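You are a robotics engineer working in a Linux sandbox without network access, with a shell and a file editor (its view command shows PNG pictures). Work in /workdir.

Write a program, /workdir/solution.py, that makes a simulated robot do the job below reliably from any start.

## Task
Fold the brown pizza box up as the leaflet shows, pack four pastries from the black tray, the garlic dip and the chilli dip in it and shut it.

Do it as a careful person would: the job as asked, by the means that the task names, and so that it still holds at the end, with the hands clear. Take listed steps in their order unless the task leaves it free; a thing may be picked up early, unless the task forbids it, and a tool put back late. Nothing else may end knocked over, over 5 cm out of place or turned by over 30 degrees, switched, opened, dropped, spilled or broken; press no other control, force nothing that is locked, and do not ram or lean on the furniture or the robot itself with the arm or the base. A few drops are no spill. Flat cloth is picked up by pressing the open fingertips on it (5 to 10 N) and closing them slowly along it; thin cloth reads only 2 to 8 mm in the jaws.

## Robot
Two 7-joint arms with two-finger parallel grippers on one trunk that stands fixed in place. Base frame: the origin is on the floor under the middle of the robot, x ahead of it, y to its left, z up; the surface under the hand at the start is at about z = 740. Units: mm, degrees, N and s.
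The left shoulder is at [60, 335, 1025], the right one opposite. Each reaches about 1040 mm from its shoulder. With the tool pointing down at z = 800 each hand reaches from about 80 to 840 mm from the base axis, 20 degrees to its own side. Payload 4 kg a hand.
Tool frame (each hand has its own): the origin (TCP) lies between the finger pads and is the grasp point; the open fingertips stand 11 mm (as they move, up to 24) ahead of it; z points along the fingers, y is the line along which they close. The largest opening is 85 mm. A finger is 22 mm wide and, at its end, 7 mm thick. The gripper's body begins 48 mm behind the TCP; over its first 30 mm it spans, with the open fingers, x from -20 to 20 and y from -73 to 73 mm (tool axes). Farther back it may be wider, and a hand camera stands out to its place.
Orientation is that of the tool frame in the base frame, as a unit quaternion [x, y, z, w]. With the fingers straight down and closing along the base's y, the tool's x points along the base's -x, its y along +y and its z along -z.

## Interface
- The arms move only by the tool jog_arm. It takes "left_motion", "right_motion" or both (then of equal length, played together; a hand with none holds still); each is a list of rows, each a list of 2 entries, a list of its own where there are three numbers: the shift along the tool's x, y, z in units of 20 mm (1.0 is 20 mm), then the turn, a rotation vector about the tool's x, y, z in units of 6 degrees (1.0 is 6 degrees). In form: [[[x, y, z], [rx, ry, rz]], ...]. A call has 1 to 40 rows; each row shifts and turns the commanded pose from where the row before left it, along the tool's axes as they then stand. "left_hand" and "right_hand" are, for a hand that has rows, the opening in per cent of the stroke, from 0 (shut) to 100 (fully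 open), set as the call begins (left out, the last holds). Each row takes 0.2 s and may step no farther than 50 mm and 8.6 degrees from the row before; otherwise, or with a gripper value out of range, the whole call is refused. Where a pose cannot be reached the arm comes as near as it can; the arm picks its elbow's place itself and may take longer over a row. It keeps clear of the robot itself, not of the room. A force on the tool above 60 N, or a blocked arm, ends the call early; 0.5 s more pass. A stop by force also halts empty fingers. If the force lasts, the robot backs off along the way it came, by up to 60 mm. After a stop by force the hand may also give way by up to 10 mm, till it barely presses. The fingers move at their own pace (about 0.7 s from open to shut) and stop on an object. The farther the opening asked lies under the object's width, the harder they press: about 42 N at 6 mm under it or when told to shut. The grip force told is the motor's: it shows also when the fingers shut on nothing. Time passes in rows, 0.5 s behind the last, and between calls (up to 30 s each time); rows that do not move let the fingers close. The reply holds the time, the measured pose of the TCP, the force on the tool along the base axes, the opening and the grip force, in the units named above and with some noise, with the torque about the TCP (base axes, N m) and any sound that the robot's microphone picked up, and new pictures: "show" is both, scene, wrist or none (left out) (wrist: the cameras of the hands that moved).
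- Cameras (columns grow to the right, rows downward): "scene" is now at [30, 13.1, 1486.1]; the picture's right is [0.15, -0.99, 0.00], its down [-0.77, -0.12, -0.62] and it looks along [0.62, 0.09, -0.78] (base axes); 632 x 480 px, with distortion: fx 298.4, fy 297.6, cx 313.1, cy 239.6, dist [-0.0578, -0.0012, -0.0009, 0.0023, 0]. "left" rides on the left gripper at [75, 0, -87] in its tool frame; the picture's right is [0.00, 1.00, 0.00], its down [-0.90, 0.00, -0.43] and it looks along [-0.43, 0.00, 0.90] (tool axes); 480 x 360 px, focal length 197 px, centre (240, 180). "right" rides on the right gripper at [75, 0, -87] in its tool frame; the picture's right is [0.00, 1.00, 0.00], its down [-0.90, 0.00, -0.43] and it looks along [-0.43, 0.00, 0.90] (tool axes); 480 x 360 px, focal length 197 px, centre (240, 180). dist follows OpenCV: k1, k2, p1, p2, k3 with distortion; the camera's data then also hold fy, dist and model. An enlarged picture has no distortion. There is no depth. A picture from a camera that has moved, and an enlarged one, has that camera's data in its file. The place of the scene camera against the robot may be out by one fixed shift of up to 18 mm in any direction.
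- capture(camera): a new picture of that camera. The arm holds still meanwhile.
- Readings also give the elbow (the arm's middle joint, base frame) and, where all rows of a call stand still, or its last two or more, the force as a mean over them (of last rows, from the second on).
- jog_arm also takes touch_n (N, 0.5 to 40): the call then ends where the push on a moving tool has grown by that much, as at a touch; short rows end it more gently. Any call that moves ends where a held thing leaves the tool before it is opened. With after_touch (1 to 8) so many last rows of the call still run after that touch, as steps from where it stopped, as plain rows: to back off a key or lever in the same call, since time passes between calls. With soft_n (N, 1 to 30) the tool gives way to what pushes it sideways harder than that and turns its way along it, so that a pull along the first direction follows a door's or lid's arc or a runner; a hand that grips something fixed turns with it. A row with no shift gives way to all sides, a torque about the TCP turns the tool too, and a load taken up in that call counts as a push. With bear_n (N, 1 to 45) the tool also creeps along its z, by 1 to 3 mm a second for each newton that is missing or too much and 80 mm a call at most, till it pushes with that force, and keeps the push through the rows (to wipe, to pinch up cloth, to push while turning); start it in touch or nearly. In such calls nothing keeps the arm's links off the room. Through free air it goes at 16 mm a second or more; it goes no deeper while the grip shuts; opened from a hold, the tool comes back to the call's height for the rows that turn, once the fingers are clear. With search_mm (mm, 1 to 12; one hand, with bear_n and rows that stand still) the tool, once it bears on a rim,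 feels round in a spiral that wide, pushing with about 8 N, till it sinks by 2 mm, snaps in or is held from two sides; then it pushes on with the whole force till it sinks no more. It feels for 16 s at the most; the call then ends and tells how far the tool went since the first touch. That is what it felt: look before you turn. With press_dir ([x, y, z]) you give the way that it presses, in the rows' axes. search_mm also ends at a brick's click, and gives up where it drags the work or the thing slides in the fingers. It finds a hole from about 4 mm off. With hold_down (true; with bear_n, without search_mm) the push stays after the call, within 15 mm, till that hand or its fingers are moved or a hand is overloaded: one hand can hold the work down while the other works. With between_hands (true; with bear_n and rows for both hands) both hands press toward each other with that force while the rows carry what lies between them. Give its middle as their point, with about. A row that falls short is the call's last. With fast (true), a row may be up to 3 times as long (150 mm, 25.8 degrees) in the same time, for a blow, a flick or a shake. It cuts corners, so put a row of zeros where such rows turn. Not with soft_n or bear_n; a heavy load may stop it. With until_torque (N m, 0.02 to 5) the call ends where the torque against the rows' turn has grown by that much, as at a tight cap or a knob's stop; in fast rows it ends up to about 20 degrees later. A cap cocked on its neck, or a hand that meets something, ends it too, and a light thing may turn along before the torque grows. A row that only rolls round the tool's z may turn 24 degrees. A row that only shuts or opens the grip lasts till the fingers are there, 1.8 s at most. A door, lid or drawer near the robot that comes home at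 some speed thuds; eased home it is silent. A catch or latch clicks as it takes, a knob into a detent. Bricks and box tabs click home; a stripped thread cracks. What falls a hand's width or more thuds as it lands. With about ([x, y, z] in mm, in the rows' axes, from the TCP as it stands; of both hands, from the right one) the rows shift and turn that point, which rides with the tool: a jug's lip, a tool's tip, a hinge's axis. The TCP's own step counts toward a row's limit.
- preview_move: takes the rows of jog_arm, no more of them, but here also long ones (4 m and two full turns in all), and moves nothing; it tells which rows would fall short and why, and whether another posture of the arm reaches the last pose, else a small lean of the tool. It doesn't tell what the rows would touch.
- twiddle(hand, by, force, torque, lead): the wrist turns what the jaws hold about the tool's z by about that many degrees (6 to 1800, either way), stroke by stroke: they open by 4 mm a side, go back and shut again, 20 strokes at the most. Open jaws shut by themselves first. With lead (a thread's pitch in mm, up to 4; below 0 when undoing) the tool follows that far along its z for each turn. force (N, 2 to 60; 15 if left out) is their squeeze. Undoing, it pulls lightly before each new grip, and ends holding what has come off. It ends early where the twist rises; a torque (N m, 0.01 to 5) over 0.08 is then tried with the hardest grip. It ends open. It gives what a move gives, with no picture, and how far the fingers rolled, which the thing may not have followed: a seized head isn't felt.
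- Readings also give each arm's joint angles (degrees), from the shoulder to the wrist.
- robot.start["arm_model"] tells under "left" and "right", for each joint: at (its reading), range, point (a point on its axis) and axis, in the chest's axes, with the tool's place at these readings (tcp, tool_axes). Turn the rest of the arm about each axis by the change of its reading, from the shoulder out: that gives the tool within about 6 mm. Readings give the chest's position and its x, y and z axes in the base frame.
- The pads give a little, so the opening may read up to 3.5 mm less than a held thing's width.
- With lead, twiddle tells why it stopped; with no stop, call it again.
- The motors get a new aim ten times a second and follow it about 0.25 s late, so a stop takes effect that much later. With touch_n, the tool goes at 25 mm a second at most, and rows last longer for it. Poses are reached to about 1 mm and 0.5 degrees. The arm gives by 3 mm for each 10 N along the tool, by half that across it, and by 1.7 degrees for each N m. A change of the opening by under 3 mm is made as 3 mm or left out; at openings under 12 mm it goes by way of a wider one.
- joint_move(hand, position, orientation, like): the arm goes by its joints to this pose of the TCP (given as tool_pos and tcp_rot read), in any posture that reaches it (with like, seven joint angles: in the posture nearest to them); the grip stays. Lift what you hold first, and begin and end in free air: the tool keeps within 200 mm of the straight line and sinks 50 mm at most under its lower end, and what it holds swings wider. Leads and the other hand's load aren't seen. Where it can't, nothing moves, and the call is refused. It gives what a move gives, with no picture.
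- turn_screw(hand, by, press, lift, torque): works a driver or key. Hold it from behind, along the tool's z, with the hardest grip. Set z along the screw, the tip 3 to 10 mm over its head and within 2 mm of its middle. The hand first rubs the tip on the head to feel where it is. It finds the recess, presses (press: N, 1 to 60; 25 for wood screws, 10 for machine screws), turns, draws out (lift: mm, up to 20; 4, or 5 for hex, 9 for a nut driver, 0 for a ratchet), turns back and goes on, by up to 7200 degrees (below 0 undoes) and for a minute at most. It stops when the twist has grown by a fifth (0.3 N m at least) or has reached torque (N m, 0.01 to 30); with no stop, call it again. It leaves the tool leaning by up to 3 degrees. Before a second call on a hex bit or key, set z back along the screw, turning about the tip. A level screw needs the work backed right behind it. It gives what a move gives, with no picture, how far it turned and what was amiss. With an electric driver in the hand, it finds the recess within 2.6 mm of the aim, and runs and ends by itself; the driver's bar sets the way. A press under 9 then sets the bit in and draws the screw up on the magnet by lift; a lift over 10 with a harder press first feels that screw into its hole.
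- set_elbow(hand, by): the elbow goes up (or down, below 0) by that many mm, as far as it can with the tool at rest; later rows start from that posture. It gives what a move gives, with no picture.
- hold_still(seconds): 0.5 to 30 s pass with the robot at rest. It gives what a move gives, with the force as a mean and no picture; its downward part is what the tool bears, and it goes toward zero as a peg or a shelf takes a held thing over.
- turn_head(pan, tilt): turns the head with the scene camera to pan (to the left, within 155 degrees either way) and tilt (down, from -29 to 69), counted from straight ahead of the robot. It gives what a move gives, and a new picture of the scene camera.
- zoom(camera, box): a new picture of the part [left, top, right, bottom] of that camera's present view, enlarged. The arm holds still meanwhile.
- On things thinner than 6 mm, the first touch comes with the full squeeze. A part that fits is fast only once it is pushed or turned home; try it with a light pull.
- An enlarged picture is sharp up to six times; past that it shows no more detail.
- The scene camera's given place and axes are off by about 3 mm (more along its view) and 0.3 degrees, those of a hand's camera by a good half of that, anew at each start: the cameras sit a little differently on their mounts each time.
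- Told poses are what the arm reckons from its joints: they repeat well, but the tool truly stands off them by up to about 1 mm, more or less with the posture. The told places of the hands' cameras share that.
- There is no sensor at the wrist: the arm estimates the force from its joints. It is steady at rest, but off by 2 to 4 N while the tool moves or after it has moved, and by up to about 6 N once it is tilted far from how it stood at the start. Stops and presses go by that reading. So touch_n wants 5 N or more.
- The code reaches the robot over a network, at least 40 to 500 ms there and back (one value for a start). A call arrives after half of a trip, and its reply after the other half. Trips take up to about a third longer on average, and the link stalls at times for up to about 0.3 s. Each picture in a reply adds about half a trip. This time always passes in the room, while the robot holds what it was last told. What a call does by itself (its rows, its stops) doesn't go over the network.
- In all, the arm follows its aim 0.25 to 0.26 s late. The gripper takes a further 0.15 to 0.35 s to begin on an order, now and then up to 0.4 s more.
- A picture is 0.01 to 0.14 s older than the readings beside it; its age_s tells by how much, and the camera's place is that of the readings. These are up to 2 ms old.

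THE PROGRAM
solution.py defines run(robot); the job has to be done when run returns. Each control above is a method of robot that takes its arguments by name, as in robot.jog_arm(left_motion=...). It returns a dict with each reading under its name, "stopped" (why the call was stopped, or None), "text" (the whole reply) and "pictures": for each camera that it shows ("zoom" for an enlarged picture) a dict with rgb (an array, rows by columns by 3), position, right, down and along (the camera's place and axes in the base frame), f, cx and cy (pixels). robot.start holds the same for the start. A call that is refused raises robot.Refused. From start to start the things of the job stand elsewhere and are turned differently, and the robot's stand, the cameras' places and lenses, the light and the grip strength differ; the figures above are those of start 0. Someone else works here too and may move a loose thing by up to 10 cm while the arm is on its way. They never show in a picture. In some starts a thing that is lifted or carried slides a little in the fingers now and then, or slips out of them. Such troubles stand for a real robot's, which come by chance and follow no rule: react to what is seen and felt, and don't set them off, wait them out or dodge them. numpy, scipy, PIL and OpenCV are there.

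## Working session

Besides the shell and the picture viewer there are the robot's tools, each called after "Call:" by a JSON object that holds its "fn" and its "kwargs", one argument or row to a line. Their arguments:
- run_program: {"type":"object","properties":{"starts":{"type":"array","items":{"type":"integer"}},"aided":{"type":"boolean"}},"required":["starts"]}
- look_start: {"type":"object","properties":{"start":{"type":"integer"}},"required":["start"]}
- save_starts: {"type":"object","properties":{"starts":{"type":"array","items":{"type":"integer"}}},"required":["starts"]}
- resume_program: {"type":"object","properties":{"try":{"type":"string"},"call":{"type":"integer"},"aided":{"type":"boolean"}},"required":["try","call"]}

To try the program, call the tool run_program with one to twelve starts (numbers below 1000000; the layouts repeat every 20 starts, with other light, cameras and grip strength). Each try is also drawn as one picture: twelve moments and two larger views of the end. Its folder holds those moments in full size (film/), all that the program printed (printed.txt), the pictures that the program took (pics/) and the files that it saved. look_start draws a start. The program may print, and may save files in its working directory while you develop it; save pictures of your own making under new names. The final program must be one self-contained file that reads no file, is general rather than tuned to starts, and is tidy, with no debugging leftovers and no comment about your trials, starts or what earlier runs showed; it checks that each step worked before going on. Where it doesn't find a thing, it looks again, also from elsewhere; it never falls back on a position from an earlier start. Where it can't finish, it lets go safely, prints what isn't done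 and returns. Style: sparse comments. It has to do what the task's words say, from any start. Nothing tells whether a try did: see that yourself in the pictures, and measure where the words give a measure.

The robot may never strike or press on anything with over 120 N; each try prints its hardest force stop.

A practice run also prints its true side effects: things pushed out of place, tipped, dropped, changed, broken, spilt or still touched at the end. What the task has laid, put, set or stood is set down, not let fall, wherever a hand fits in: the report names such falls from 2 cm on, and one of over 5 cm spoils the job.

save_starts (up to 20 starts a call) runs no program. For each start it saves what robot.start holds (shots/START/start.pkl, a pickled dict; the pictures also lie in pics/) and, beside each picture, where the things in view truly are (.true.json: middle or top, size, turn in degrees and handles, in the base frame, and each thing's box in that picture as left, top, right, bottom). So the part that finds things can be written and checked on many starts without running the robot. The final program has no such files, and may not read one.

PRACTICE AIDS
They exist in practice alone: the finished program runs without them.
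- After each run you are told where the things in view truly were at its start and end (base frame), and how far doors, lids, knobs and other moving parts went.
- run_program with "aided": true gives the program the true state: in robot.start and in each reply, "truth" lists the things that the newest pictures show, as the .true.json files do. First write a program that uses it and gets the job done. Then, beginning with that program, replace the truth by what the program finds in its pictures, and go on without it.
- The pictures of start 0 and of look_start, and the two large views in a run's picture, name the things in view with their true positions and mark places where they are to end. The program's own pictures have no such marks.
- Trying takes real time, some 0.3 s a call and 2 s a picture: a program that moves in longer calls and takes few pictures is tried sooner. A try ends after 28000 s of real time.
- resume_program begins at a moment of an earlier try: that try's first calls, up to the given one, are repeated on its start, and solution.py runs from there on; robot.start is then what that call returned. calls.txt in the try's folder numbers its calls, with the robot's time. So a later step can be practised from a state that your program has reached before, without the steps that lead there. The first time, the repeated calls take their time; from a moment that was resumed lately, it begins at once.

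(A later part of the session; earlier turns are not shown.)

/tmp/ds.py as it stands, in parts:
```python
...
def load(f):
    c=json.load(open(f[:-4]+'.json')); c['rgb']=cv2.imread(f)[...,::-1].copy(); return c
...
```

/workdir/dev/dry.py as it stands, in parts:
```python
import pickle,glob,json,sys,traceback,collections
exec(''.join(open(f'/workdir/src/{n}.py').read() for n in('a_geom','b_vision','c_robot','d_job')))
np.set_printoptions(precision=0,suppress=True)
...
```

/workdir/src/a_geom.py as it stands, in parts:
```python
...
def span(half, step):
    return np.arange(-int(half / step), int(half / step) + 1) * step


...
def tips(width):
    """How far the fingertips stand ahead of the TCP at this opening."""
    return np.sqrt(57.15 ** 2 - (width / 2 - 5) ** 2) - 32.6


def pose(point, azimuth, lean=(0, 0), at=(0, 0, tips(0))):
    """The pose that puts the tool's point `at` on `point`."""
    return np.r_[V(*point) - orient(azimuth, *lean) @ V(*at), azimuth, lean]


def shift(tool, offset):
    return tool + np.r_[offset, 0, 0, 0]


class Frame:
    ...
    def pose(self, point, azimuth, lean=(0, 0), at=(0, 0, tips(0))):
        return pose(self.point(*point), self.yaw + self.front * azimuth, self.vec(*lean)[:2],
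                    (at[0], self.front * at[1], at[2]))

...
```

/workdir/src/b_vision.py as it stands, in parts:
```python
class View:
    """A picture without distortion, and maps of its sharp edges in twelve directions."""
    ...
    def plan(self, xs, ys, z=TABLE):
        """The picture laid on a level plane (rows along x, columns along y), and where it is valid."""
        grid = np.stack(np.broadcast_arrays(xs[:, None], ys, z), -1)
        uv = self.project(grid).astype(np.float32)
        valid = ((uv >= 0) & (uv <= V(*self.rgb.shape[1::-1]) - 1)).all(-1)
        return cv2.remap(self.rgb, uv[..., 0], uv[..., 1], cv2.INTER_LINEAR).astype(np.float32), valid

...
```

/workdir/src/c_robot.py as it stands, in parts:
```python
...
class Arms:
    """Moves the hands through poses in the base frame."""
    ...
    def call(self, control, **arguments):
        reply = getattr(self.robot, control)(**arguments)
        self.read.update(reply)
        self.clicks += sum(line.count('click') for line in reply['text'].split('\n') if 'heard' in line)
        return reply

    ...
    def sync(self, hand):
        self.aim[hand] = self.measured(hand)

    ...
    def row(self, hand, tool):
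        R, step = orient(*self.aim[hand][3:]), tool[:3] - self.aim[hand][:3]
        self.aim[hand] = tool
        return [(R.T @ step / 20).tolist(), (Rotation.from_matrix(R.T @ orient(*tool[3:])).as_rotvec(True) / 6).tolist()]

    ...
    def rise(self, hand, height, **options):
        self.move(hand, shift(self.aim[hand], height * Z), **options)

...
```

```bash
cd /workdir && sed -n 8,48p runs/033_start11/log.txt | cut -c1-260; echo;  sed -n 8,46p runs/033_start4/log.txt | cut -c1-260; cat mont.py; ls runs/033_start9 runs/033_start9/film
```

```text
#7 t=26 jog_arm survey:626 l p=[ 560.    27.8 1050.  -180.     0.     0. ] lag=[-0.1 -0.9 -1.1] F=[ 0.4 -1.1  0.1] w=85.3 g=0.0 r p=[ 560.  -232.2 1050.     0.     0.     0. ] lag=[ 1.1  0.7 -1.5] F=[-3.2 -0.2  0.6] w=85.3 g=0.1 
#8 t=26 zoom survey:630 
#9 t=26 zoom survey:630 
#10 t=32 jog_arm survey:626 l p=[ 560.    27.8 1050.     0.     0.     0. ] lag=[ 0.2 -0.8 -0.3] F=[-0.3 -1.5  1.1] w=85.3 g=0.0 r p=[ 560.  -232.2 1050.   180.     0.     0. ] lag=[ 0.9 -0.4 -1.1] F=[0.5 1.2 0.6] w=85.3 g=0.1 
#11 t=32 zoom survey:630 
#12 t=32 zoom survey:630 
   EST  clicks 0 edge 399.0
=== 1 fold the far side from call 12
#13 t=36 jog_arm far_side:760>slide_to_edge:740 l p=[597.7 -81.9 833.1   0.4   0.    0. ] lag=[ 0.3 -0.6  0.1] F=[ 0.1 -1.7  0. ] w=85.3 g=0.0 r p=[ 602.3 -362.1  910.   180.     0.     0. ] lag=[1.9 1.8 0.7] F=[-0.6  0.  -1.1] w=85.3 g=0.0 
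#14 t=37 jog_arm far_side:760>slide_to_edge:743>above:682 l p=[597.7 -81.9 778.1   0.4   0.    0. ] lag=[ 0.2 -0.7 -0.9] F=[-0.8 -1.   0.8] w=85.3 g=0.1 
#15 t=37 zoom far_side:760>slide_to_edge:743>above:683>locate:1225>locate:652>scene:597 
   LOC [572.6 -32.4],0.4 moved=0 score=0.88 err=[0.6 0.6],0.4 tilt=0 
#16 t=40 jog_arm far_side:760>slide_to_edge:751 l p=[596.  -80.6 745.4   0.4   0.    0. ] lag=[ 1.9 -1.7  7.9] F=[ 0.   0.1 13. ] w=85.5 g=0.3 
#17 t=45 jog_arm far_side:760>slide_to_edge:752 l p=[442.  -81.1 746.5  -0.1   0.    0. ] lag=[ 4.3 -0.9  4.6] F=[ 4.5 -0.2  8.3] w=87.6 g=2.8 
#18 t=46 jog_arm far_side:760>slide_to_edge:753 l p=[445.7 -82.4 778.1  -0.1   0.    0. ] lag=[ -0.5  -1.  -12.8] F=[ 0.2 -1.1  0.2] w=85.3 g=0.1 >> stopped in row 4 (left hand): the held thing left the tool; the commanded pose is now the measured one
#19 t=47 jog_arm far_side:760>slide_to_edge:753 l p=[445.7 -82.4 778.1  -0.1   0.    0. ] lag=[ 0.   0.  -0.4] F=[ 0.6 -0.2  0.5] w=85.3 g=0.0 
#20 t=48 jog_arm far_side:760>slide_to_edge:743>above:682 l p=[475.6 -82.4 778.1   0.    0.    0. ] lag=[ 0.3  0.3 -0.1] F=[-0.6 -0.3  0.7] w=85.3 g=0.0 
#21 t=48 zoom far_side:760>slide_to_edge:743>above:683>locate:1225>locate:652>scene:597 
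   LOC [433.8 -33.9],-0.4 moved=18 score=1.14 err=[0.8 1.1],-0.4 tilt=0 
#22 t=50 jog_arm far_side:760>slide_to_edge:743>above:682 l p=[458.5 -84.1 778.1  -0.4   0.    0. ] lag=[ 0.3  0.3 -0.4] F=[ 0.3 -0.2 -0.4] w=85.3 g=0.1 
#23 t=50 zoom far_side:760>slide_to_edge:743>above:683>locate:1225>locate:652>scene:597 
   LOC [433.8 -33.9],-0.3 moved=0 score=1.11 err=[0.8 1.1],-0.3 tilt=0 
#24 t=52 jog_arm far_side:760>slide_to_edge:749 l p=[458.5 -84.1 838.1  -0.4   0.    0. ] lag=[-0.4  0.9 -0. ] F=[-0.4 -1.8  1.9] w=85.3 g=0.0 
#25 t=54 jog_arm far_side:770 l p=[349.8  -8.1 774.4  -0.3  15.1  11.9] lag=[ 0.   0.1 -0.3] F=[-1.7  0.6  0.2] w=0.0 g=20.3 r p=[613.2 -75.1 860.1 179.7  25.8 -26.2] lag=[1.9 1.5 0.5] F=[-1.2 -2.1 -1.2] w=0.0 g=21.7 
#26 t=56 jog_arm far_side:772 l p=[349.8  -8.1 757.4  -0.3  15.1  11.9] lag=[-0.5 -0.1 -0.2] F=[-0.3  1.  -0.3] w=0.0 g=21.1 
#27 t=58 jog_arm far_side:773 r p=[613.2 -75.1 770.1 179.7  25.8 -26.2] lag=[ 1.4  1.3 -0. ] F=[-0.6 -0.1  1.8] w=0.0 g=21.4 
#28 t=59 jog_arm far_side:774 r p=[591.2 -75.1 770.1 179.7  25.8 -26.2] lag=[ 2.1  0.9 -0. ] F=[0.7 0.9 1.2] w=0.0 g=21.0 
#29 t=61 jog_arm far_side:775 l p=[349.8  -8.1 776.4  -0.3  15.1  11.9] lag=[-0.4  0.3  0.7] F=[-0.7 -1.2  0.5] w=0.0 g=20.5 
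#30 t=62 jog_arm far_side:777 l p=[349.8  -8.1 846.4  -0.3  15.1  11.9] lag=[0.  0.5 0.8] F=[ 0.  -0.4  0.2] w=0.0 g=20.5 
#31 t=68 jog_arm far_side:778 l p=[ 467.7  -34.1  787.1 -180.3   -6.     0. ] lag=[-0.6 -0.5  0.6] F=[-1.4 -2.   1. ] w=85.3 g=0.1 
#32 t=72 jog_arm far_side:779 l p=[ 464.   -28.7  733.8 -180.3   -6.     0. ] lag=[ 1.9 -3.5 20.1] F=[-2.8  1.7 35. ] w=85.5 g=1.6 r p=[588.7 -73.9 772.5 179.7  25.8 -26.2] lag=[ 1.9  0.4 -1.1] F=[ 2.9 -3.3 -4.6] w=0.0 g=21.6 
#33 t=72 zoom far_side:781>locate:1225>locate:652>scene:597 
   LOC [426.6 -33.6],0.2 moved=8 score=1.16 err=[0.6 1.4],0.2 tilt=0 Ls=26
#34 t=77 jog_arm far_side:782>push_over:709 r p=[498.5 -75.3 766.8 180.2  26.1 -25.9] lag=[10.1  3.1 14. ] F=[10.   0.8 22.2] w=0.0 g=21.4 
#35 t=86 hold_still far_side:782>push_over:712 
#36 t=89 jog_arm far_side:782>push_over:714 r p=[559.8 -73.5 873.4 180.2  26.1 -25.9] lag=[ 1.3  1.  -1.1] F=[-0.7 -1.1  1.7] w=0.0 g=21.6 
#37 t=91 jog_arm far_side:786>unhold:696 l p=[ 467.7  -34.1  853.1 -180.3   -6.     0. ] lag=[-0.8 -0.   0.5] F=[0.1 0.2 0.3] w=84.8 g=0.0 
#38 t=93 jog_arm far_side:787>aside:609 l p=[ 425.9  176.4  870.  -180.3    0.    10. ] lag=[-1.3  0.5  0. ] F=[ 0.1 -0.4  0.8] w=84.8 g=0.0 r p=[ 427.4 -283.6  870.   180.2    0.   -10. ] lag=[ 1.1  0.6 -1.3] F=[0.9 2.2 0.3] w=0.0 g=22.0 
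#39 t=93 zoom far_side:788>locate:1225>locate:652>scene:597 
   LOC [426.3 -34.1],0.0 moved=1 score=1.06 err=[0.3 0.9],0.0 tilt=0 
   EST Ls=93 Lfe=-33 Lbe=-27 clicks 0 edge 399.0

#7 t=30 jog_arm survey:626 l p=[ 365.8  164.1 1050.     0.     0.     0. ] lag=[-1.2 -0.5 -1. ] F=[ 0.3 -0.1 -1. ] w=85.3 g=0.0 r p=[ 365.8  -95.9 1050.   180.     0.     0. ] lag=[-0.1  0.7 -1.1] F=[-0.9 -2.6 -0.9] w=85.3 g=0.0 
#8 t=30 zoom survey:630 
#9 t=30 zoom survey:630 
#10 t=36 jog_arm survey:626 l p=[ 365.8  164.1 1050.  -180.     0.     0. ] lag=[-0.4 -0.5 -0.7] F=[-0.3  0.1 -2.1] w=85.3 g=0.1 r p=[ 365.8  -95.9 1050.     0.     0.     0. ] lag=[ 0.2  0.2 -0.9] F=[ 0.5  0.2 -0.9] w=85.3 g=0.0 
#11 t=36 zoom survey:630 
#12 t=36 zoom survey:630 
   EST  clicks 0 edge 250.0
=== 1 fold the far side from call 12
#13 t=40 jog_arm far_side:760>slide_to_edge:740 l p=[ 409.5  436.9  910.  -180.     0.     0. ] lag=[-0.8 -0.  -0.8] F=[ 0.6  0.4 -1.5] w=85.3 g=0.0 r p=[402.4  55.9 833.1  -2.4   0.    0. ] lag=[ 0.6  0.5 -1.1] F=[ 0.7 -1.3 -0.2] w=85.3 g=0.1 
#14 t=41 jog_arm far_side:760>slide_to_edge:743>above:682 r p=[402.4  55.9 778.1  -2.4   0.    0. ] lag=[ 0.2 -0.1 -1. ] F=[-0.3 -0.2  1. ] w=85.3 g=0.1 
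#15 t=41 zoom far_side:760>slide_to_edge:743>above:683>locate:1225>locate:652>scene:597 
   LOC [379.5 106.9],-2.3 moved=0 score=0.93 err=[-0.5 -1.1],0.7 tilt=0 
#16 t=44 jog_arm far_side:760>slide_to_edge:751 r p=[401.2  54.4 747.6  -2.3   0.    0. ] lag=[1.1 1.8 5.5] F=[-1.3 -1.3 12.8] w=85.7 g=0.2 
#17 t=47 jog_arm far_side:760>slide_to_edge:752 r p=[299.5  46.5 748.    0.3   0.    0. ] lag=[4.1 1.5 3.3] F=[ 4.8 -1.2  7.2] w=87.1 g=3.3 
#18 t=49 jog_arm far_side:760>slide_to_edge:753 r p=[302.3  48.1 778.1   0.3   0.    0. ] lag=[ -0.3  -0.3 -13.2] F=[-0.3 -0.9 -1.1] w=85.3 g=0.1 >> stopped in row 4 (right hand): the held thing left the tool; the commanded pose is now the measured one
#19 t=50 jog_arm far_side:760>slide_to_edge:753 r p=[302.3  48.1 778.1   0.3   0.    0. ] lag=[0.  0.1 0.2] F=[ 0.3 -1.  -1.4] w=85.3 g=0.0 
#20 t=51 jog_arm far_side:760>slide_to_edge:743>above:682 r p=[321.9  49.6 778.1  -0.2   0.    0. ] lag=[-0.  -0.3 -0.3] F=[-0.7 -1.  -1.2] w=85.3 g=0.0 
#21 t=51 zoom far_side:760>slide_to_edge:743>above:683>locate:1225>locate:652>scene:597 
   LOC [285.4 100.7],-0.7 moved=13 score=1.01 err=[-0.6 -0.3],0.3 tilt=0 
#22 t=53 jog_arm far_side:760>slide_to_edge:743>above:682 r p=[309.8  50.4 778.1  -0.7   0.    0. ] lag=[ 0.2 -0.1 -0.3] F=[ 1.7 -0.4 -0.7] w=85.3 g=0.1 
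#23 t=53 zoom far_side:760>slide_to_edge:743>above:683>locate:1225>locate:652>scene:597 
   LOC [285.4 100.7],-0.7 moved=0 score=1.05 err=[-0.6 -0.3],0.3 tilt=0 
#24 t=55 jog_arm far_side:760>slide_to_edge:749 r p=[309.8  50.4 838.1  -0.7   0.    0. ] lag=[-0.2 -0.6  0.9] F=[ 0.1  1.1 -1.2] w=85.3 g=0.1 
#25 t=58 jog_arm far_side:770 l p=[ 465.1  134.5  860.6 -180.7   26.2   13.7] lag=[-0.7 -0.4 -1.7] F=[ 1.1 -0.5 -1.7] w=0.0 g=22.5 r p=[200.3  76.5 774.4  -0.7  14.9 -12.2] lag=[-0.5 -0.2  0.4] F=[-0.3  0.4 -0.2] w=0.0 g=24.1 
#26 t=60 jog_arm far_side:772 r p=[200.3  76.5 757.4  -0.7  14.9 -12.2] lag=[-0.3  0.3  8.2] F=[-2.  -1.7 19. ] w=0.0 g=19.4 
#27 t=61 jog_arm far_side:773 l p=[ 465.1  134.5  770.6 -180.7   26.2   13.7] lag=[-1.  -0.3 -1.8] F=[-1.5  1.7 -1. ] w=0.0 g=23.2 
#28 t=63 jog_arm far_side:774 l p=[ 443.1  134.5  770.6 -180.7   26.2   13.7] lag=[11.  3.  1.] F=[15.4  3.1 -0.9] w=0.0 g=19.9 
#29 t=65 jog_arm far_side:775 r p=[200.3  76.5 776.4  -0.7  14.9 -12.2] lag=[0.1 0.7 0.5] F=[-0.5  0.1 -1.3] w=0.0 g=23.9 
#30 t=66 jog_arm far_side:777 r p=[200.3  76.5 846.4  -0.7  14.9 -12.2] lag=[-0.5  0.1  1.1] F=[-1.7  0.2 -1.2] w=0.0 g=24.3 
#31 t=72 jog_arm far_side:778 r p=[319.3 100.3 787.1 179.3  -6.    0.1] lag=[-0.4  0.3 -0.4] F=[ 1.4 -0.3  0.3] w=84.8 g=0.1 
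#32 t=76 jog_arm far_side:779 l p=[ 440.4  134.   772.3 -180.7   26.2   13.7] lag=[-1.  -0.6 -2. ] F=[-1.1  0.  -2.3] w=0.0 g=22.7 r p=[317.5  94.7 735.5 179.3  -6.    0.1] lag=[ 0.8  2.3 18.1] F=[-2.1 -6.5 33. ] w=85.7 g=2.3 
#33 t=76 zoom far_side:781>locate:1225>locate:652>scene:597 
   LOC [273.6 100.5],0.7 moved=15 score=0.97 err=[-0.4 -0.5],0.7 tilt=0 
#34 t=81 jog_arm far_side:782>push_over:709 l p=[ 345.9  138.6  771.9 -179.3   25.8   14.3] lag=[-0.5 -1.5 -1.1] F=[ 2.6 -1.5  0.3] w=0.0 g=23.0 
#35 t=90 hold_still far_side:782>push_over:712 
#36 t=93 jog_arm far_side:782>push_over:714 l p=[ 406.5  137.9  875.1 -179.3   25.8   14.3] lag=[-1.1 -1.2 -1.4] F=[ 0.  -0.8 -1.8] w=0.0 g=23.1 
#37 t=95 jog_arm far_side:786>unhold:696 r p=[319.3 100.3 853.1 179.3  -6.    0.1] lag=[ 0.5 -0.1  1. ] F=[ 0.1 -1.6 -1.2] w=84.8 g=0.0 
#38 t=97 jog_arm far_side:787>aside:609 l p=[ 270.9  310.5  870.  -179.3    0.    10. ] lag=[-0.8 -1.  -1.6] F=[ 0.5 -0.9 -2.6] w=0.0 g=22.8 r p=[ 276.9 -149.5  870.   179.3    0.   -10. ] lag=[-0.5 -0.1  1.3] F=[-0.5  0.4 -1.3] w=84.8 g=0.0 
#39 t=97 zoom far_side:788>locate:1225>locate:652>scene:597 
import sys,glob
from PIL import Image, ImageDraw
# mont.py run cols scale names...
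run=sorted(glob.glob(f'/workdir/runs/{sys.argv[1]}*'))[-1]; cols=int(sys.argv[2]); w=int(sys.argv[3])
fs=[]
for n in sys.argv[4:]:
    if n.startswith('last'):
        fs+=[f for f in sorted(glob.glob(f'{run}/pics/*.png'))][-int(n[4:]):]
    else: fs+=sorted(glob.glob(f'{run}/{n}*.png' if '/' in n else f'{run}/pics/{n}*.png'))
h=w*3//4; rows=(len(fs)+cols-1)//cols
W=Image.new('RGB',(w*cols,h*rows))
for j,f in enumerate(fs):
    im=Image.open(f).convert('RGB').resize((w,h),Image.LANCZOS); ImageDraw.Draw(im).text((3,3),f.split('/')[-1],fill=(0,255,255))
    W.paste(im,(w*(j%cols),h*(j//cols)))
W.save('/tmp/a.png'); print(len(fs))
runs/033_start9:
calls.txt
film
film.png
log.txt
pics
printed.txt
solution.py
state0.pkl
state1.pkl

runs/033_start9/film:
00_0s.png
01_15s.png
02_23s.png
03_41s.png
04_53s.png
05_66s.png
06_81s.png
07_95s.png
08_110s.png
09_131s.png
10_148s.png
11_161s.png
```

```bash
cd /workdir && sed -n 24,31p runs/033_start9/calls.txt | cut -c1-300; python3 mont.py 033_start18 3 520 film/04 film/05 film/06 film/08 film/09 film/10
```

```text
24 55.7 s jog_arm
25 58.9 s jog_arm
26 60.9 s jog_arm
27 62.0 s jog_arm
28 63.5 s jog_arm
29 65.7 s jog_arm
30 66.9 s jog_arm
31 73.0 s jog_arm
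6
```

View /tmp/a.png

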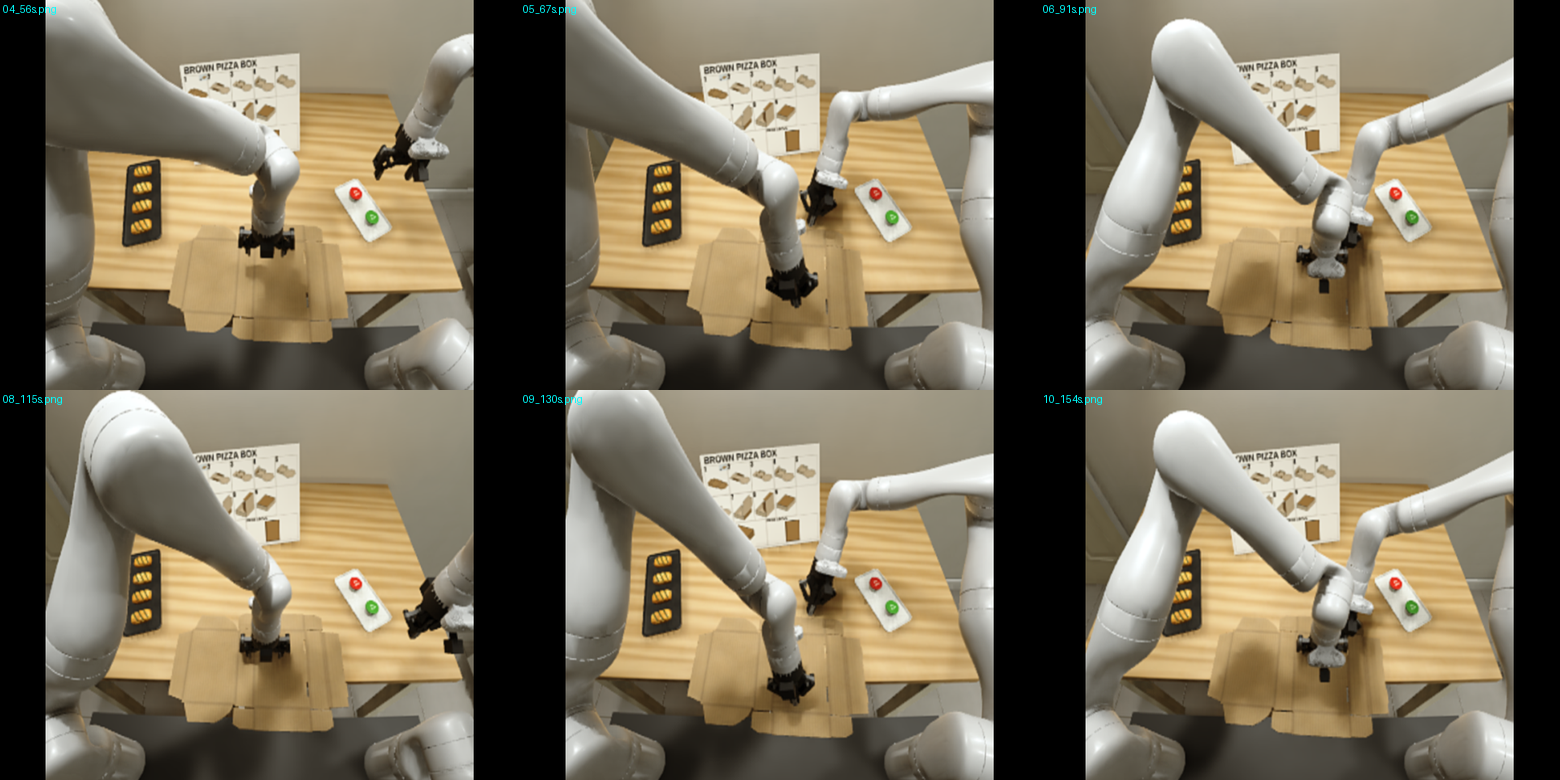

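```bash
cd /workdir && ls runs/033_start9/pics | head -40; python3 mont.py 033_start9 3 520 000_right 000_left 00[1-9] | head
```

```text
000_left.json
000_left.png
000_right.json
000_right.png
000_scene.json
000_scene.png
005_scene.json
005_scene.png
006_zoom.json
006_zoom.png
007_zoom.json
007_zoom.png
009_zoom.json
009_zoom.png
012_zoom.json
012_zoom.png
013_zoom.json
013_zoom.png
016_zoom.json
016_zoom.png
017_zoom.json
017_zoom.png
021_zoom.json
021_zoom.png
028_zoom.json
028_zoom.png
031_zoom.json
031_zoom.png
044_zoom.json
044_zoom.png
053_zoom.json
053_zoom.png
062_zoom.json
062_zoom.png
075_zoom.json
075_zoom.png
083_zoom.json
083_zoom.png
6
```

View /tmp/a.png

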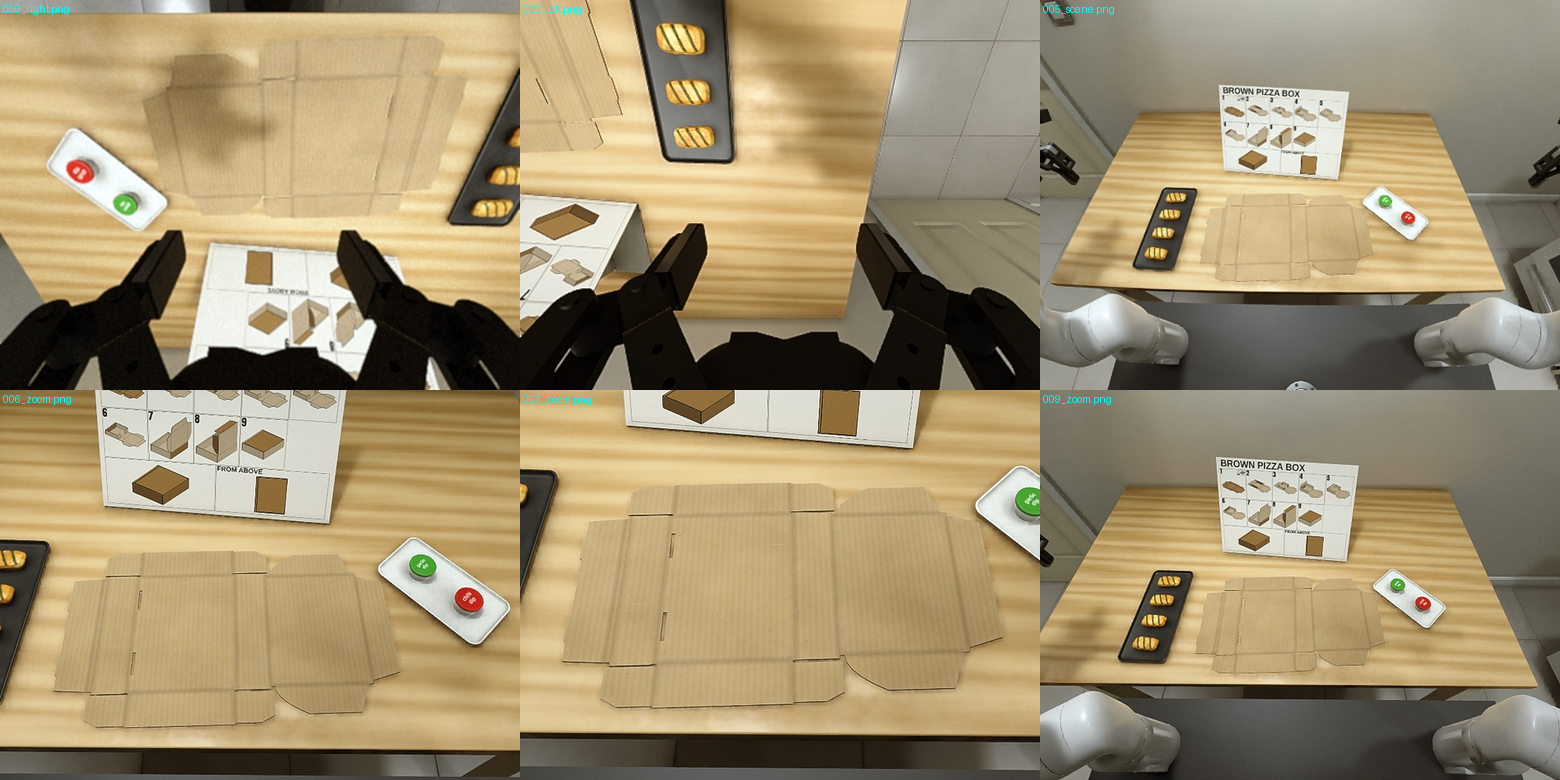

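```bash
cd /workdir
cat > /tmp/plate.py <<'E'
exec(''.join(open(f'/workdir/src/{n}.py').read() for n in('a_geom','b_vision')))
import json,pickle,glob
from PIL import Image
for run in ('033_start9','033_start18','033_start4','033_start11'):
    S=pickle.load(open(f'/workdir/runs/{run}/state1.pkl','rb')); fix=S['fix'][1]
    fs=sorted(glob.glob(f'/workdir/runs/{run}/pics/*zoom.json')); j=json.load(open(fs[2])); j['rgb']=np.array(Image.open(fs[2][:-4]+'png').convert('RGB'))
    v=View(j,fix); xs=np.arange(130.,420); p,valid=v.plan(xs,span(200,5)); m=p.mean((1,2)); d=m[2:]-m[:-2]
    print(run,S['edge'][1],[(xs[i+1],round(d[i],1)) for i in np.argsort(-abs(d[:50]))[:5]], [(xs[i+1],round(d[i],1)) for i in np.argsort(-abs(d))[:4]])
E
python3 /tmp/plate.py
cat > /tmp/exp.py <<'E'

np.set_printoptions(precision=1, suppress=True, linewidth=200)
import pickle
def run(robot):
    S = pickle.load(open('/workdir/runs/033_start9/state1.pkl', 'rb'))
    robot.start['arm_model'] = S['model']
    A = Arms(robot); A.aim['left'][3] = -179; A.sync('left')
    print(A.aim)
    A.rise('right', 40)
    def pv(tool):
        keep = A.aim['right']; rows = [A.row('right', shift(tool, 40 * Z)), A.row('right', tool)]; A.aim['right'] = keep
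        return robot.preview_move(right_motion=rows)['text'].replace('\n', ' | ')[:230]
    for az, lean, at in ((0, (15, -12), (11, 0, tips(0))), (90, (15, -12), (0, 7, tips(0))), (90, (25, -12), (0, 7, tips(0)))):
        for x in (172, 178, 184, 190, 200):
            print(az, lean, x, pv(pose((x, 84, 731), az, lean, at)))
    r = A.call('jog_arm', right_motion=[A.row('right', shift(A.aim['right'], -20 * Z)) for _ in range(3)])
    print(r['text'])
E
cat src/a_geom.py src/b_vision.py src/c_robot.py /tmp/exp.py > solution.py
```

```text
033_start9 198.0 [(np.float64(162.0), np.float32(-32.7)), (np.float64(163.0), np.float32(-26.8)), (np.float64(161.0), np.float32(-18.5)), (np.float64(164.0), np.float32(-8.4)), (np.float64(159.0), np.float32(2.9))] [(np.float64(197.0), np.float32(91.4)), (np.float64(198.0), np.float32(87.2)), (np.float64(196.0), np.float32(68.1)), (np.float64(199.0), np.float32(49.8))]
033_start18 249.0 [(np.float64(162.0), np.float32(-22.8)), (np.float64(163.0), np.float32(-17.8)), (np.float64(161.0), np.float32(-10.4)), (np.float64(164.0), np.float32(-6.7)), (np.float64(160.0), np.float32(3.1))] [(np.float64(248.0), np.float32(83.6)), (np.float64(247.0), np.float32(74.1)), (np.float64(249.0), np.float32(67.2)), (np.float64(246.0), np.float32(40.4))]
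033_start4 250.0 [(np.float64(163.0), np.float32(-29.9)), (np.float64(164.0), np.float32(-22.2)), (np.float64(162.0), np.float32(-20.0)), (np.float64(161.0), np.float32(-8.6)), (np.float64(165.0), np.float32(-5.5))] [(np.float64(163.0), np.float32(-29.9)), (np.float64(225.0), np.float32(26.0)), (np.float64(164.0), np.float32(-22.2)), (np.float64(226.0), np.float32(21.7))]
033_start11 399.0 [(np.float64(163.0), np.float32(25.9)), (np.float64(164.0), np.float32(19.2)), (np.float64(162.0), np.float32(16.8)), (np.float64(165.0), np.float32(5.1)), (np.float64(161.0), np.float32(4.1))] [(np.float64(398.0), np.float32(85.8)), (np.float64(397.0), np.float32(78.3)), (np.float64(399.0), np.float32(71.5)), (np.float64(396.0), np.float32(58.1))]
```

Call:
{"fn": "resume_program", "kwargs": {
  "try": "033_start9",
  "call": 25
}}

```text
start 9: the program ran to its end; ended at 64 s after 17 calls; force stops 0; side effects: none; picture: runs/034_start9/film.png
truly, at the start (base frame, mm): brown pizza box middle [380.0, 114.0, 741.0], turned -178.0 degrees; pastry middle [503.0, 427.0, 755.0], turned -88.0 degrees; brown pizza box inside top [380.0, 112.0, 743.0], turned -178.0 degrees; pastry middle [299.0, 433.0, 755.0], turned -97.0 degrees; pastry middle [367.0, 431.0, 755.0], turned -94.0 degrees; pastry middle [435.0, 429.0, 755.0], turned -91.0 degrees; garlic dip middle [491.0, -279.0, 756.0], turned -47.0 degrees; chilli dip middle [426.0, -341.0, 756.0], turned -47.0 degrees; brown pizza box back wall middle [384.0, 6.0, 741.0], turned to -0.0 degrees (shut 90.0, open 0.0); brown pizza box lid middle [388.0, -96.0, 741.0], turned to 0.0 degrees (shut 90.0, open 0.0); brown pizza box right back ear middle [257.0, 2.0, 741.0], turned to 0.0 degrees (shut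 90.0, open 0.0); brown pizza box right lid wing middle [271.0, -103.0, 741.0], turned to 0.0 degrees (shut 90.0, open 0.0); brown pizza box left back ear middle [511.0, 11.0, 741.0], turned to 0.0 degrees (shut 90.0, open 0.0); brown pizza box left lid wing middle [504.0, -95.0, 741.0], turned to 0.0 degrees (shut 90.0, open 0.0); brown pizza box lid flap middle [391.0, -193.0, 741.0], turned to 0.0 degrees (shut 90.0, open 0.0); black tray middle [401.0, 430.0, 745.0], turned -92.0 degrees
truly, at the end (base frame, mm): brown pizza box middle [264.0, 113.0, 742.0], turned -179.0 degrees; pastry middle [503.0, 427.0, 755.0], turned -88.0 degrees; pastry middle [299.0, 433.0, 755.0], turned -97.0 degrees; pastry middle [367.0, 431.0, 755.0], turned -94.0 degrees; pastry middle [435.0, 429.0, 755.0], turned -91.0 degrees; garlic dip middle [491.0, -279.0, 756.0], turned -47.0 degrees; chilli dip middle [426.0, -341.0, 756.0], turned -47.0 degrees; brown pizza box right side middle [137.0, 111.0, 742.0], turned to 0.1 degrees (shut 90.0, open 0.0); brown pizza box right back ear middle [139.0, 4.0, 742.0], turned to 0.0 degrees (shut 90.0, open 0.0); brown pizza box left side middle [392.0, 115.0, 742.0], turned to 0.0 degrees (shut 90.0, open 0.0); brown pizza box right front ear middle [135.0, 218.0, 742.0], turned to 0.0 degrees (shut 90.0, open 0.0); brown pizza box back wall middle [266.0, 6.0, 742.0], turned to -0.0 degrees (shut 90.0, open 0.0); brown pizza box left front ear middle [389.0, 223.0, 742.0], turned to 0.0 degrees (shut 90.0, open 0.0); brown pizza box front wall middle [262.0, 220.0, 742.0], turned to 0.0 degrees (shut 90.0, open 0.0); brown pizza box right lid wing middle [152.0, -102.0, 742.0], turned to 0.0 degrees (shut 90.0, open 0.0); brown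 pizza box wall top middle [262.0, 249.0, 742.0], turned to 0.0 degrees (shut 90.0, open 0.0)
truly, parts that move: brown pizza box back wall turns from 90 (shut) to 0 (open) degrees: -0 at the start, -0 to -0 on the way, -0 at the end; brown pizza box lid turns from 90 (shut) to 0 (open) degrees: 0 at the start, 0 to 0 on the way, 0 at the end; brown pizza box right back ear turns from 90 (shut) to 0 (open) degrees: 0 at the start, 0 to 0 on the way, 0 at the end; brown pizza box right lid wing turns from 90 (shut) to 0 (open) degrees: 0 at the start, 0 to 0 on the way, 0 at the end; brown pizza box left back ear turns from 90 (shut) to 0 (open) degrees: 0 at the start, 0 to 0 on the way, 0 at the end; brown pizza box left lid wing turns from 90 (shut) to 0 (open) degrees: 0 at the start, 0 to 0 on the way, 0 at the end; brown pizza box lid flap turns from 90 (shut) to 0 (open) degrees: 0 at the start, 0 to 0 on the way, 0 at the end; brown pizza box right side turns from 90 (shut) to 0 (open) degrees: 0 at the start, 0 to 0.1 on the way, 0.1 at the end
, 'right': array([148.8,  84.1, 774.4,   1. ,  15.1, -11.7])}
0 (15, -12) 172 right hand would fall short: row 2 (row 2: the arm would meet the robot's body; short by 11.0 mm and 0.0 degrees; no clear posture reaches the last pose from here)
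0 (15, -12) 178 right hand would fall short: row 2 (row 2: the arm would meet the robot's body; short by 9.0 mm and 0.0 degrees; no clear posture reaches the last pose from here; it does with the tool turned by [20.0, -20.0, -10.0] degrees about 
0 (15, -12) 184 right hand would fall short: row 2 (row 2: the arm would meet the robot's body; short by 8.0 mm and 0.0 degrees; no clear posture reaches the last pose from here; it does with the tool turned by [10.0, -10.0, -5.0] degrees about t
0 (15, -12) 190 every row is in reach
0 (15, -12) 200 every row is in reach
90 (15, -12) 172 right hand would fall short: row 2 (row 2: the arm would meet the robot's body; short by 13.0 mm and 0.0 degrees; no clear posture reaches the last pose from here)
90 (15, -12) 178 every row is in reach
90 (15, -12) 184 every row is in reach
90 (15, -12) 190 every row is in reach
90 (15, -12) 200 every row is in reach
90 (25, -12) 172 right hand would fall short: row 2 (row 2: the arm would meet the robot's body; short by 10.0 mm and 0.0 degrees; no clear posture reaches the last pose from here; it does with the tool turned by [-1.0, -29.0, -6.0] degrees about 
90 (25, -12) 178 every row is in reach
90 (25, -12) 184 every row is in reach
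90 (25, -12) 190 every row is in reach
90 (25, -12) 200 every row is in reach
t: 63.5
left_tool_pos: [441.3, 148.9, 859.7]
left_tcp_rot: [-0.009, 0.967, -0.123, -0.224]
left_force: [0.7, -0.7, -0.8]
left_wrist_torque: [-0.2, 0.04, -0.21]
left_grip_width: 0.0
left_finger_force: 21.9
left_joint angles: [-17.2, 56.5, -55.5, 86.2, 19.6, 73.4, 141.4]
left_elbow: [389.9, 440.9, 1261.0]
right_tool_pos: [149.0, 83.9, 770.4]
right_tcp_rot: [0.986, 0.01, -0.131, -0.103]
right_force: [0.1, -0.4, 0.2]
right_wrist_torque: [-0.15, -0.07, 0.15]
right_grip_width: 0.0
right_finger_force: 30.8
right_joint angles: [50.7, 41.1, -18.9, 117.0, -18.7, 20.2, -46.3]
right_elbow: [238.9, -120.9, 1343.0]
right hand out of reach, approached as far as the arm can: row 3 (row 3: the arm would meet the robot's body; short by 16.0 mm and 0.0 degrees)
right joints allow a turn about the tool's z of: [170.0, -310.0]
chest position: [-0.1, -0.1, 1024.7]
chest axes: [[1.0, 0.0, 0.0], [0.0, 1.0, 0.0], [0.0, 0.0, 1.0]]
head pan, tilt: [0.1, 55.1]
```

```bash
cd /workdir && grep -n -A200 '=== 10' runs/033_start11/log.txt | cut -c1-230 | grep -v '^.*EST' | sed -n '1,16p;38,80p'; ls runs/033_start11/pics | grep png | tail -22 | tr '\n' ' '; python3 mont.py 033_start11 4 400 last16
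```

```text
300:=== 10 pack a pastry from call 248
301-#249 t=565 zoom pack:1107>seek:1057>scene:597 
302-#250 t=572 jog_arm pack:1112>take:1076>travel:1103 l p=[526.  266.5 819.1 -82.8   0.    0. ] lag=[-1.9  1.3 -1.5] F=[ 0.5 -1.8  1.3] w=54.3 g=0.1 
303-#251 t=574 jog_arm pack:1112>take:1084 l p=[529.  269.5 771.1 -83.   -0.    0. ] lag=[-3.1  0.2 -1.9] F=[-1.3  0.6 -0.9] w=54.3 g=0.1 
304-#252 t=576 jog_arm pack:1112>take:1086 l p=[529.  269.5 771.1 -83.   -0.    0. ] lag=[-2.2  1.  -1.3] F=[-2.3 -1.3  1.5] w=33.3 g=2.1 
305-#253 t=577 jog_arm pack:1119 l p=[529.  269.5 807.1 -83.    0.    0. ] lag=[-2.6  1.2 -1.6] F=[-2. -1.  0.] w=33.3 g=2.5 
306-#254 t=580 jog_arm pack:1120>travel:1103 l p=[499.1 -47.1 836.1   0.2   0.    0. ] lag=[-2.8  1.   2.3] F=[-1.6 -1.3  0. ] w=33.3 g=2.1 
307-#255 t=581 jog_arm pack:1121>above:682 l p=[499.1 -47.1 836.1   0.2   0.    0. ] lag=[-3.1  1.3  2.4] F=[-1.2 -0.8 -0.1] w=33.3 g=2.6 
308-#256 t=581 zoom pack:1121>above:683>locate:1225>locate:652>scene:597 
309-   LOC [553.  -14.9],0.1 moved=0 score=0.57 err=[-1.   1.1],0.1 tilt=0 Rs=90 Rfe=90 Rbe=87 fw=90 wt=85 iw=94 bw=41 Rw=94
310-#257 t=584 jog_arm pack:1124 l p=[499.1 -47.  770.1   0.2   0.    0. ] lag=[-3.2  0.8  2.2] F=[-0.5 -0.5  1.9] w=33.3 g=2.4 
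311-#258 t=585 jog_arm pack:1125 l p=[499.1 -47.  770.1   0.2   0.    0. ] lag=[-3.3  0.9  2.2] F=[-0.5 -0.5  2.1] w=42.9 g=0.0 
312-#259 t=587 jog_arm pack:1126 l p=[499.1 -47.  840.1   0.2   0.    0. ] lag=[-3.6  1.4  2.8] F=[-1.   0.5  0.4] w=42.9 g=0.1 
314-=== 11 pack a pastry from call 259
315-#260 t=587 zoom pack:1107>seek:1057>scene:597 
316-#261 t=594 jog_arm pack:1112>take:1076>travel:1103 l p=[590.5 278.5 819.1  99.4   0.    0. ] lag=[-2.8  0.9 -1.8] F=[-0.6  0.1  0.6] w=54.1 g=0.0 
339-#281 t=630 jog_arm pack:1121>above:682 l p=[552.9  13.4 836.1  90.2   0.    0. ] lag=[-3.1  1.9  1.5] F=[-1.2 -0.9 -0.6] w=29.1 g=6.9 
340-#282 t=630 zoom pack:1121>above:683>locate:1225>locate:652>scene:597 
341-   LOC [553.8 -14.9],0.1 moved=1 score=0.70 err=[-0.2  1.1],0.1 tilt=0 Rs=90 Ls=90 Rfe=90 Lfe=90 Rbe=87 fw=90 wt=85 iw=94
342-#283 t=633 jog_arm pack:1124 l p=[553.7  13.1 770.1  90.1   0.    0. ] lag=[-3.1  0.6  1. ] F=[-0.8 -0.5  1.5] w=29.1 g=6.7 
343-#284 t=634 jog_arm pack:1125 l p=[553.7  13.1 770.1  90.1   0.    0. ] lag=[-3.2  0.7  1.2] F=[-0.9 -1.2  1.6] w=43.7 g=0.1 
344-#285 t=636 jog_arm pack:1126 l p=[553.7  13.1 840.1  90.1   0.    0. ] lag=[-3.1  2.1  1.3] F=[-0.6 -0.6  0.5] w=43.7 g=0.0 
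346-=== 13 pack a pastry from call 285
347-#286 t=636 zoom pack:1107>seek:1057>scene:597 
348-#287 t=640 jog_arm pack:1112>take:1076>travel:1103 l p=[649.  -14.  819.1  64.2   0.    0. ] lag=[-2.9  0.6  1.9] F=[-1.1 -0.2  1. ] w=54.9 g=0.1 
349-TROUBLE the pastry is not where it was seen ['<lambda>:1178', 'pack:1112', 'take:1079']
351-#288 t=642 jog_arm  l p=[649.  -14.  864.1  64.2   0.    0. ] lag=[-3.4  1.5  2.3] F=[-0.7 -1.5 -1.1] w=54.9 g=0.0 
352-#289 t=644 jog_arm  l p=[649.  -14.  900.   64.2   0.    0. ] lag=[-3.4  1.7  1.1] F=[-1.2 -1.5 -0.2] w=54.9 g=0.1 
353-#290 t=644 zoom pack:1107>seek:1057>scene:597 
354-#291 t=649 jog_arm pack:1112>take:1076>travel:1103 l p=[727.  307.  819.1 105.5   0.    0. ] lag=[-0.6  0.1  0.6] F=[-0.3 -0.2 -1.5] w=54.9 g=0.1 
355-#292 t=651 jog_arm pack:1112>take:1084 l p=[729.  309.  771.1 106.6  -0.    0. ] lag=[-1.4 -0.1  0.1] F=[-0.5  0.2  1. ] w=54.9 g=0.0 
356-#293 t=652 jog_arm pack:1112>take:1086 l p=[729.  309.  771.1 106.6  -0.    0. ] lag=[-1.3 -0.1  0.6] F=[-0.2 -0.2  1.6] w=33.5 g=2.4 
357-#294 t=653 jog_arm pack:1119 l p=[729.  309.  807.1 106.6   0.    0. ] lag=[-0.7  0.1  0.2] F=[-1.4  0.4  0.2] w=33.5 g=2.3 
358-#295 t=657 jog_arm pack:1120>travel:1103 l p=[503.7  13.1 836.1  90.1   0.    0. ] lag=[-0.1 -1.   0.1] F=[-1.6 -1.   1.2] w=33.5 g=2.2 
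359-#296 t=658 jog_arm pack:1121>above:682 l p=[503.7  13.1 836.1  90.1   0.    0. ] lag=[-0.2 -0.9 -0.1] F=[-1.5 -1.1  1.1] w=33.5 g=2.4 
360-#297 t=658 zoom pack:1121>above:683>locate:1225>locate:652>scene:597 
361-   LOC [553.  -14.9],0.2 moved=1 score=0.61 err=[-1.   1.1],0.2 tilt=0 Rs=90 Rfe=90 Lfe=90 Rbe=87 fw=90 wt=85 iw=94
362-#298 t=661 jog_arm pack:1124 l p=[502.9  12.9 770.1  90.2   0.    0. ] lag=[ 0.  -0.8  0.7] F=[-1.2 -1.4  1.2] w=33.5 g=2.4 
363-#299 t=662 jog_arm pack:1125 l p=[502.9  12.9 770.1  90.2   0.    0. ] lag=[-0.2 -0.8  0.7] F=[-1.8 -1.5  0.6] w=43.7 g=0.2 
364-#300 t=664 jog_arm pack:1126 l p=[502.9  12.9 840.1  90.2   0.    0. ] lag=[-0.4 -0.9  0.8] F=[-0.2  0.  -0.4] w=43.7 g=0.1 
366-=== 14 pack a garlic dip from call 300
367-#301 t=664 zoom pack:1107>seek:1057>scene:597 
368-#302 t=668 jog_arm pack:1111>travel:1103 l p=[553.  385.1 890.   90.2   0.    0. ] lag=[-1.9 -0.5  0.3] F=[0.2 0.3 0. ] w=43.7 g=0.1 
369-#303 t=672 jog_arm pack:1112>take:1076>travel:1103 r p=[ 499.  -455.5  818.    90.2    0.     0. ] lag=[-0.6  0.3 -0.7] F=[ 1.6 -0.2  0.3] w=62.4 g=0.0 
370-TROUBLE the garlic dip is not where it was seen ['<lambda>:1178', 'pack:1112', 'take:1079']
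372-#304 t=674 jog_arm  r p=[ 499.  -455.5  863.    90.2    0.     0. ] lag=[ 0.3 -0.5 -0.2] F=[-0.1  1.2 -1.3] w=62.4 g=0.1 
373-#305 t=674 jog_arm  r p=[ 499.  -455.5  900.    90.2    0.     0. ] lag=[-0.9  0.3 -0.4] F=[0.3 2.3 0.2] w=62.4 g=0.1 
374-#306 t=674 zoom pack:1107>seek:1057>scene:597 
375-#307 t=678 jog_arm pack:1112>take:1076>travel:1103 r p=[ 499.  -455.5  818.    90.2    0.     0. ] lag=[ 0.2  0.2 -0.4] F=[-0.7  0.4  0.5] w=62.4 g=0.2 
376-TROUBLE the garlic dip is not where it was seen ['<lambda>:1178', 'pack:1112', 'take:1079']
378-#308 t=680 jog_arm  r p=[ 499.  -455.5  863.    90.2    0.     0. ] lag=[ 0.5 -0.1 -0.1] F=[-0.2  0.6  0.3] w=62.4 g=0.1 
379-#309 t=680 jog_arm  r p=[ 499.  -455.5  900.    90.2    0.     0. ] lag=[0.  0.4 0.1] F=[-1.1  0.  -0.7] w=62.4 g=0.1 
293_zoom.png 294_left.png 301_zoom.png 304_left.png 305_zoom.png 306_left.png 314_zoom.png 317_left.png 319_zoom.png 320_left.png 328_zoom.png 331_left.png 332_zoom.png 333_left.png 336_zoom.png 337_left.png 344_zoom.png 347_left.png 348_zoom.png 350_right.png 353_zoom.png 354_right.png 16
```

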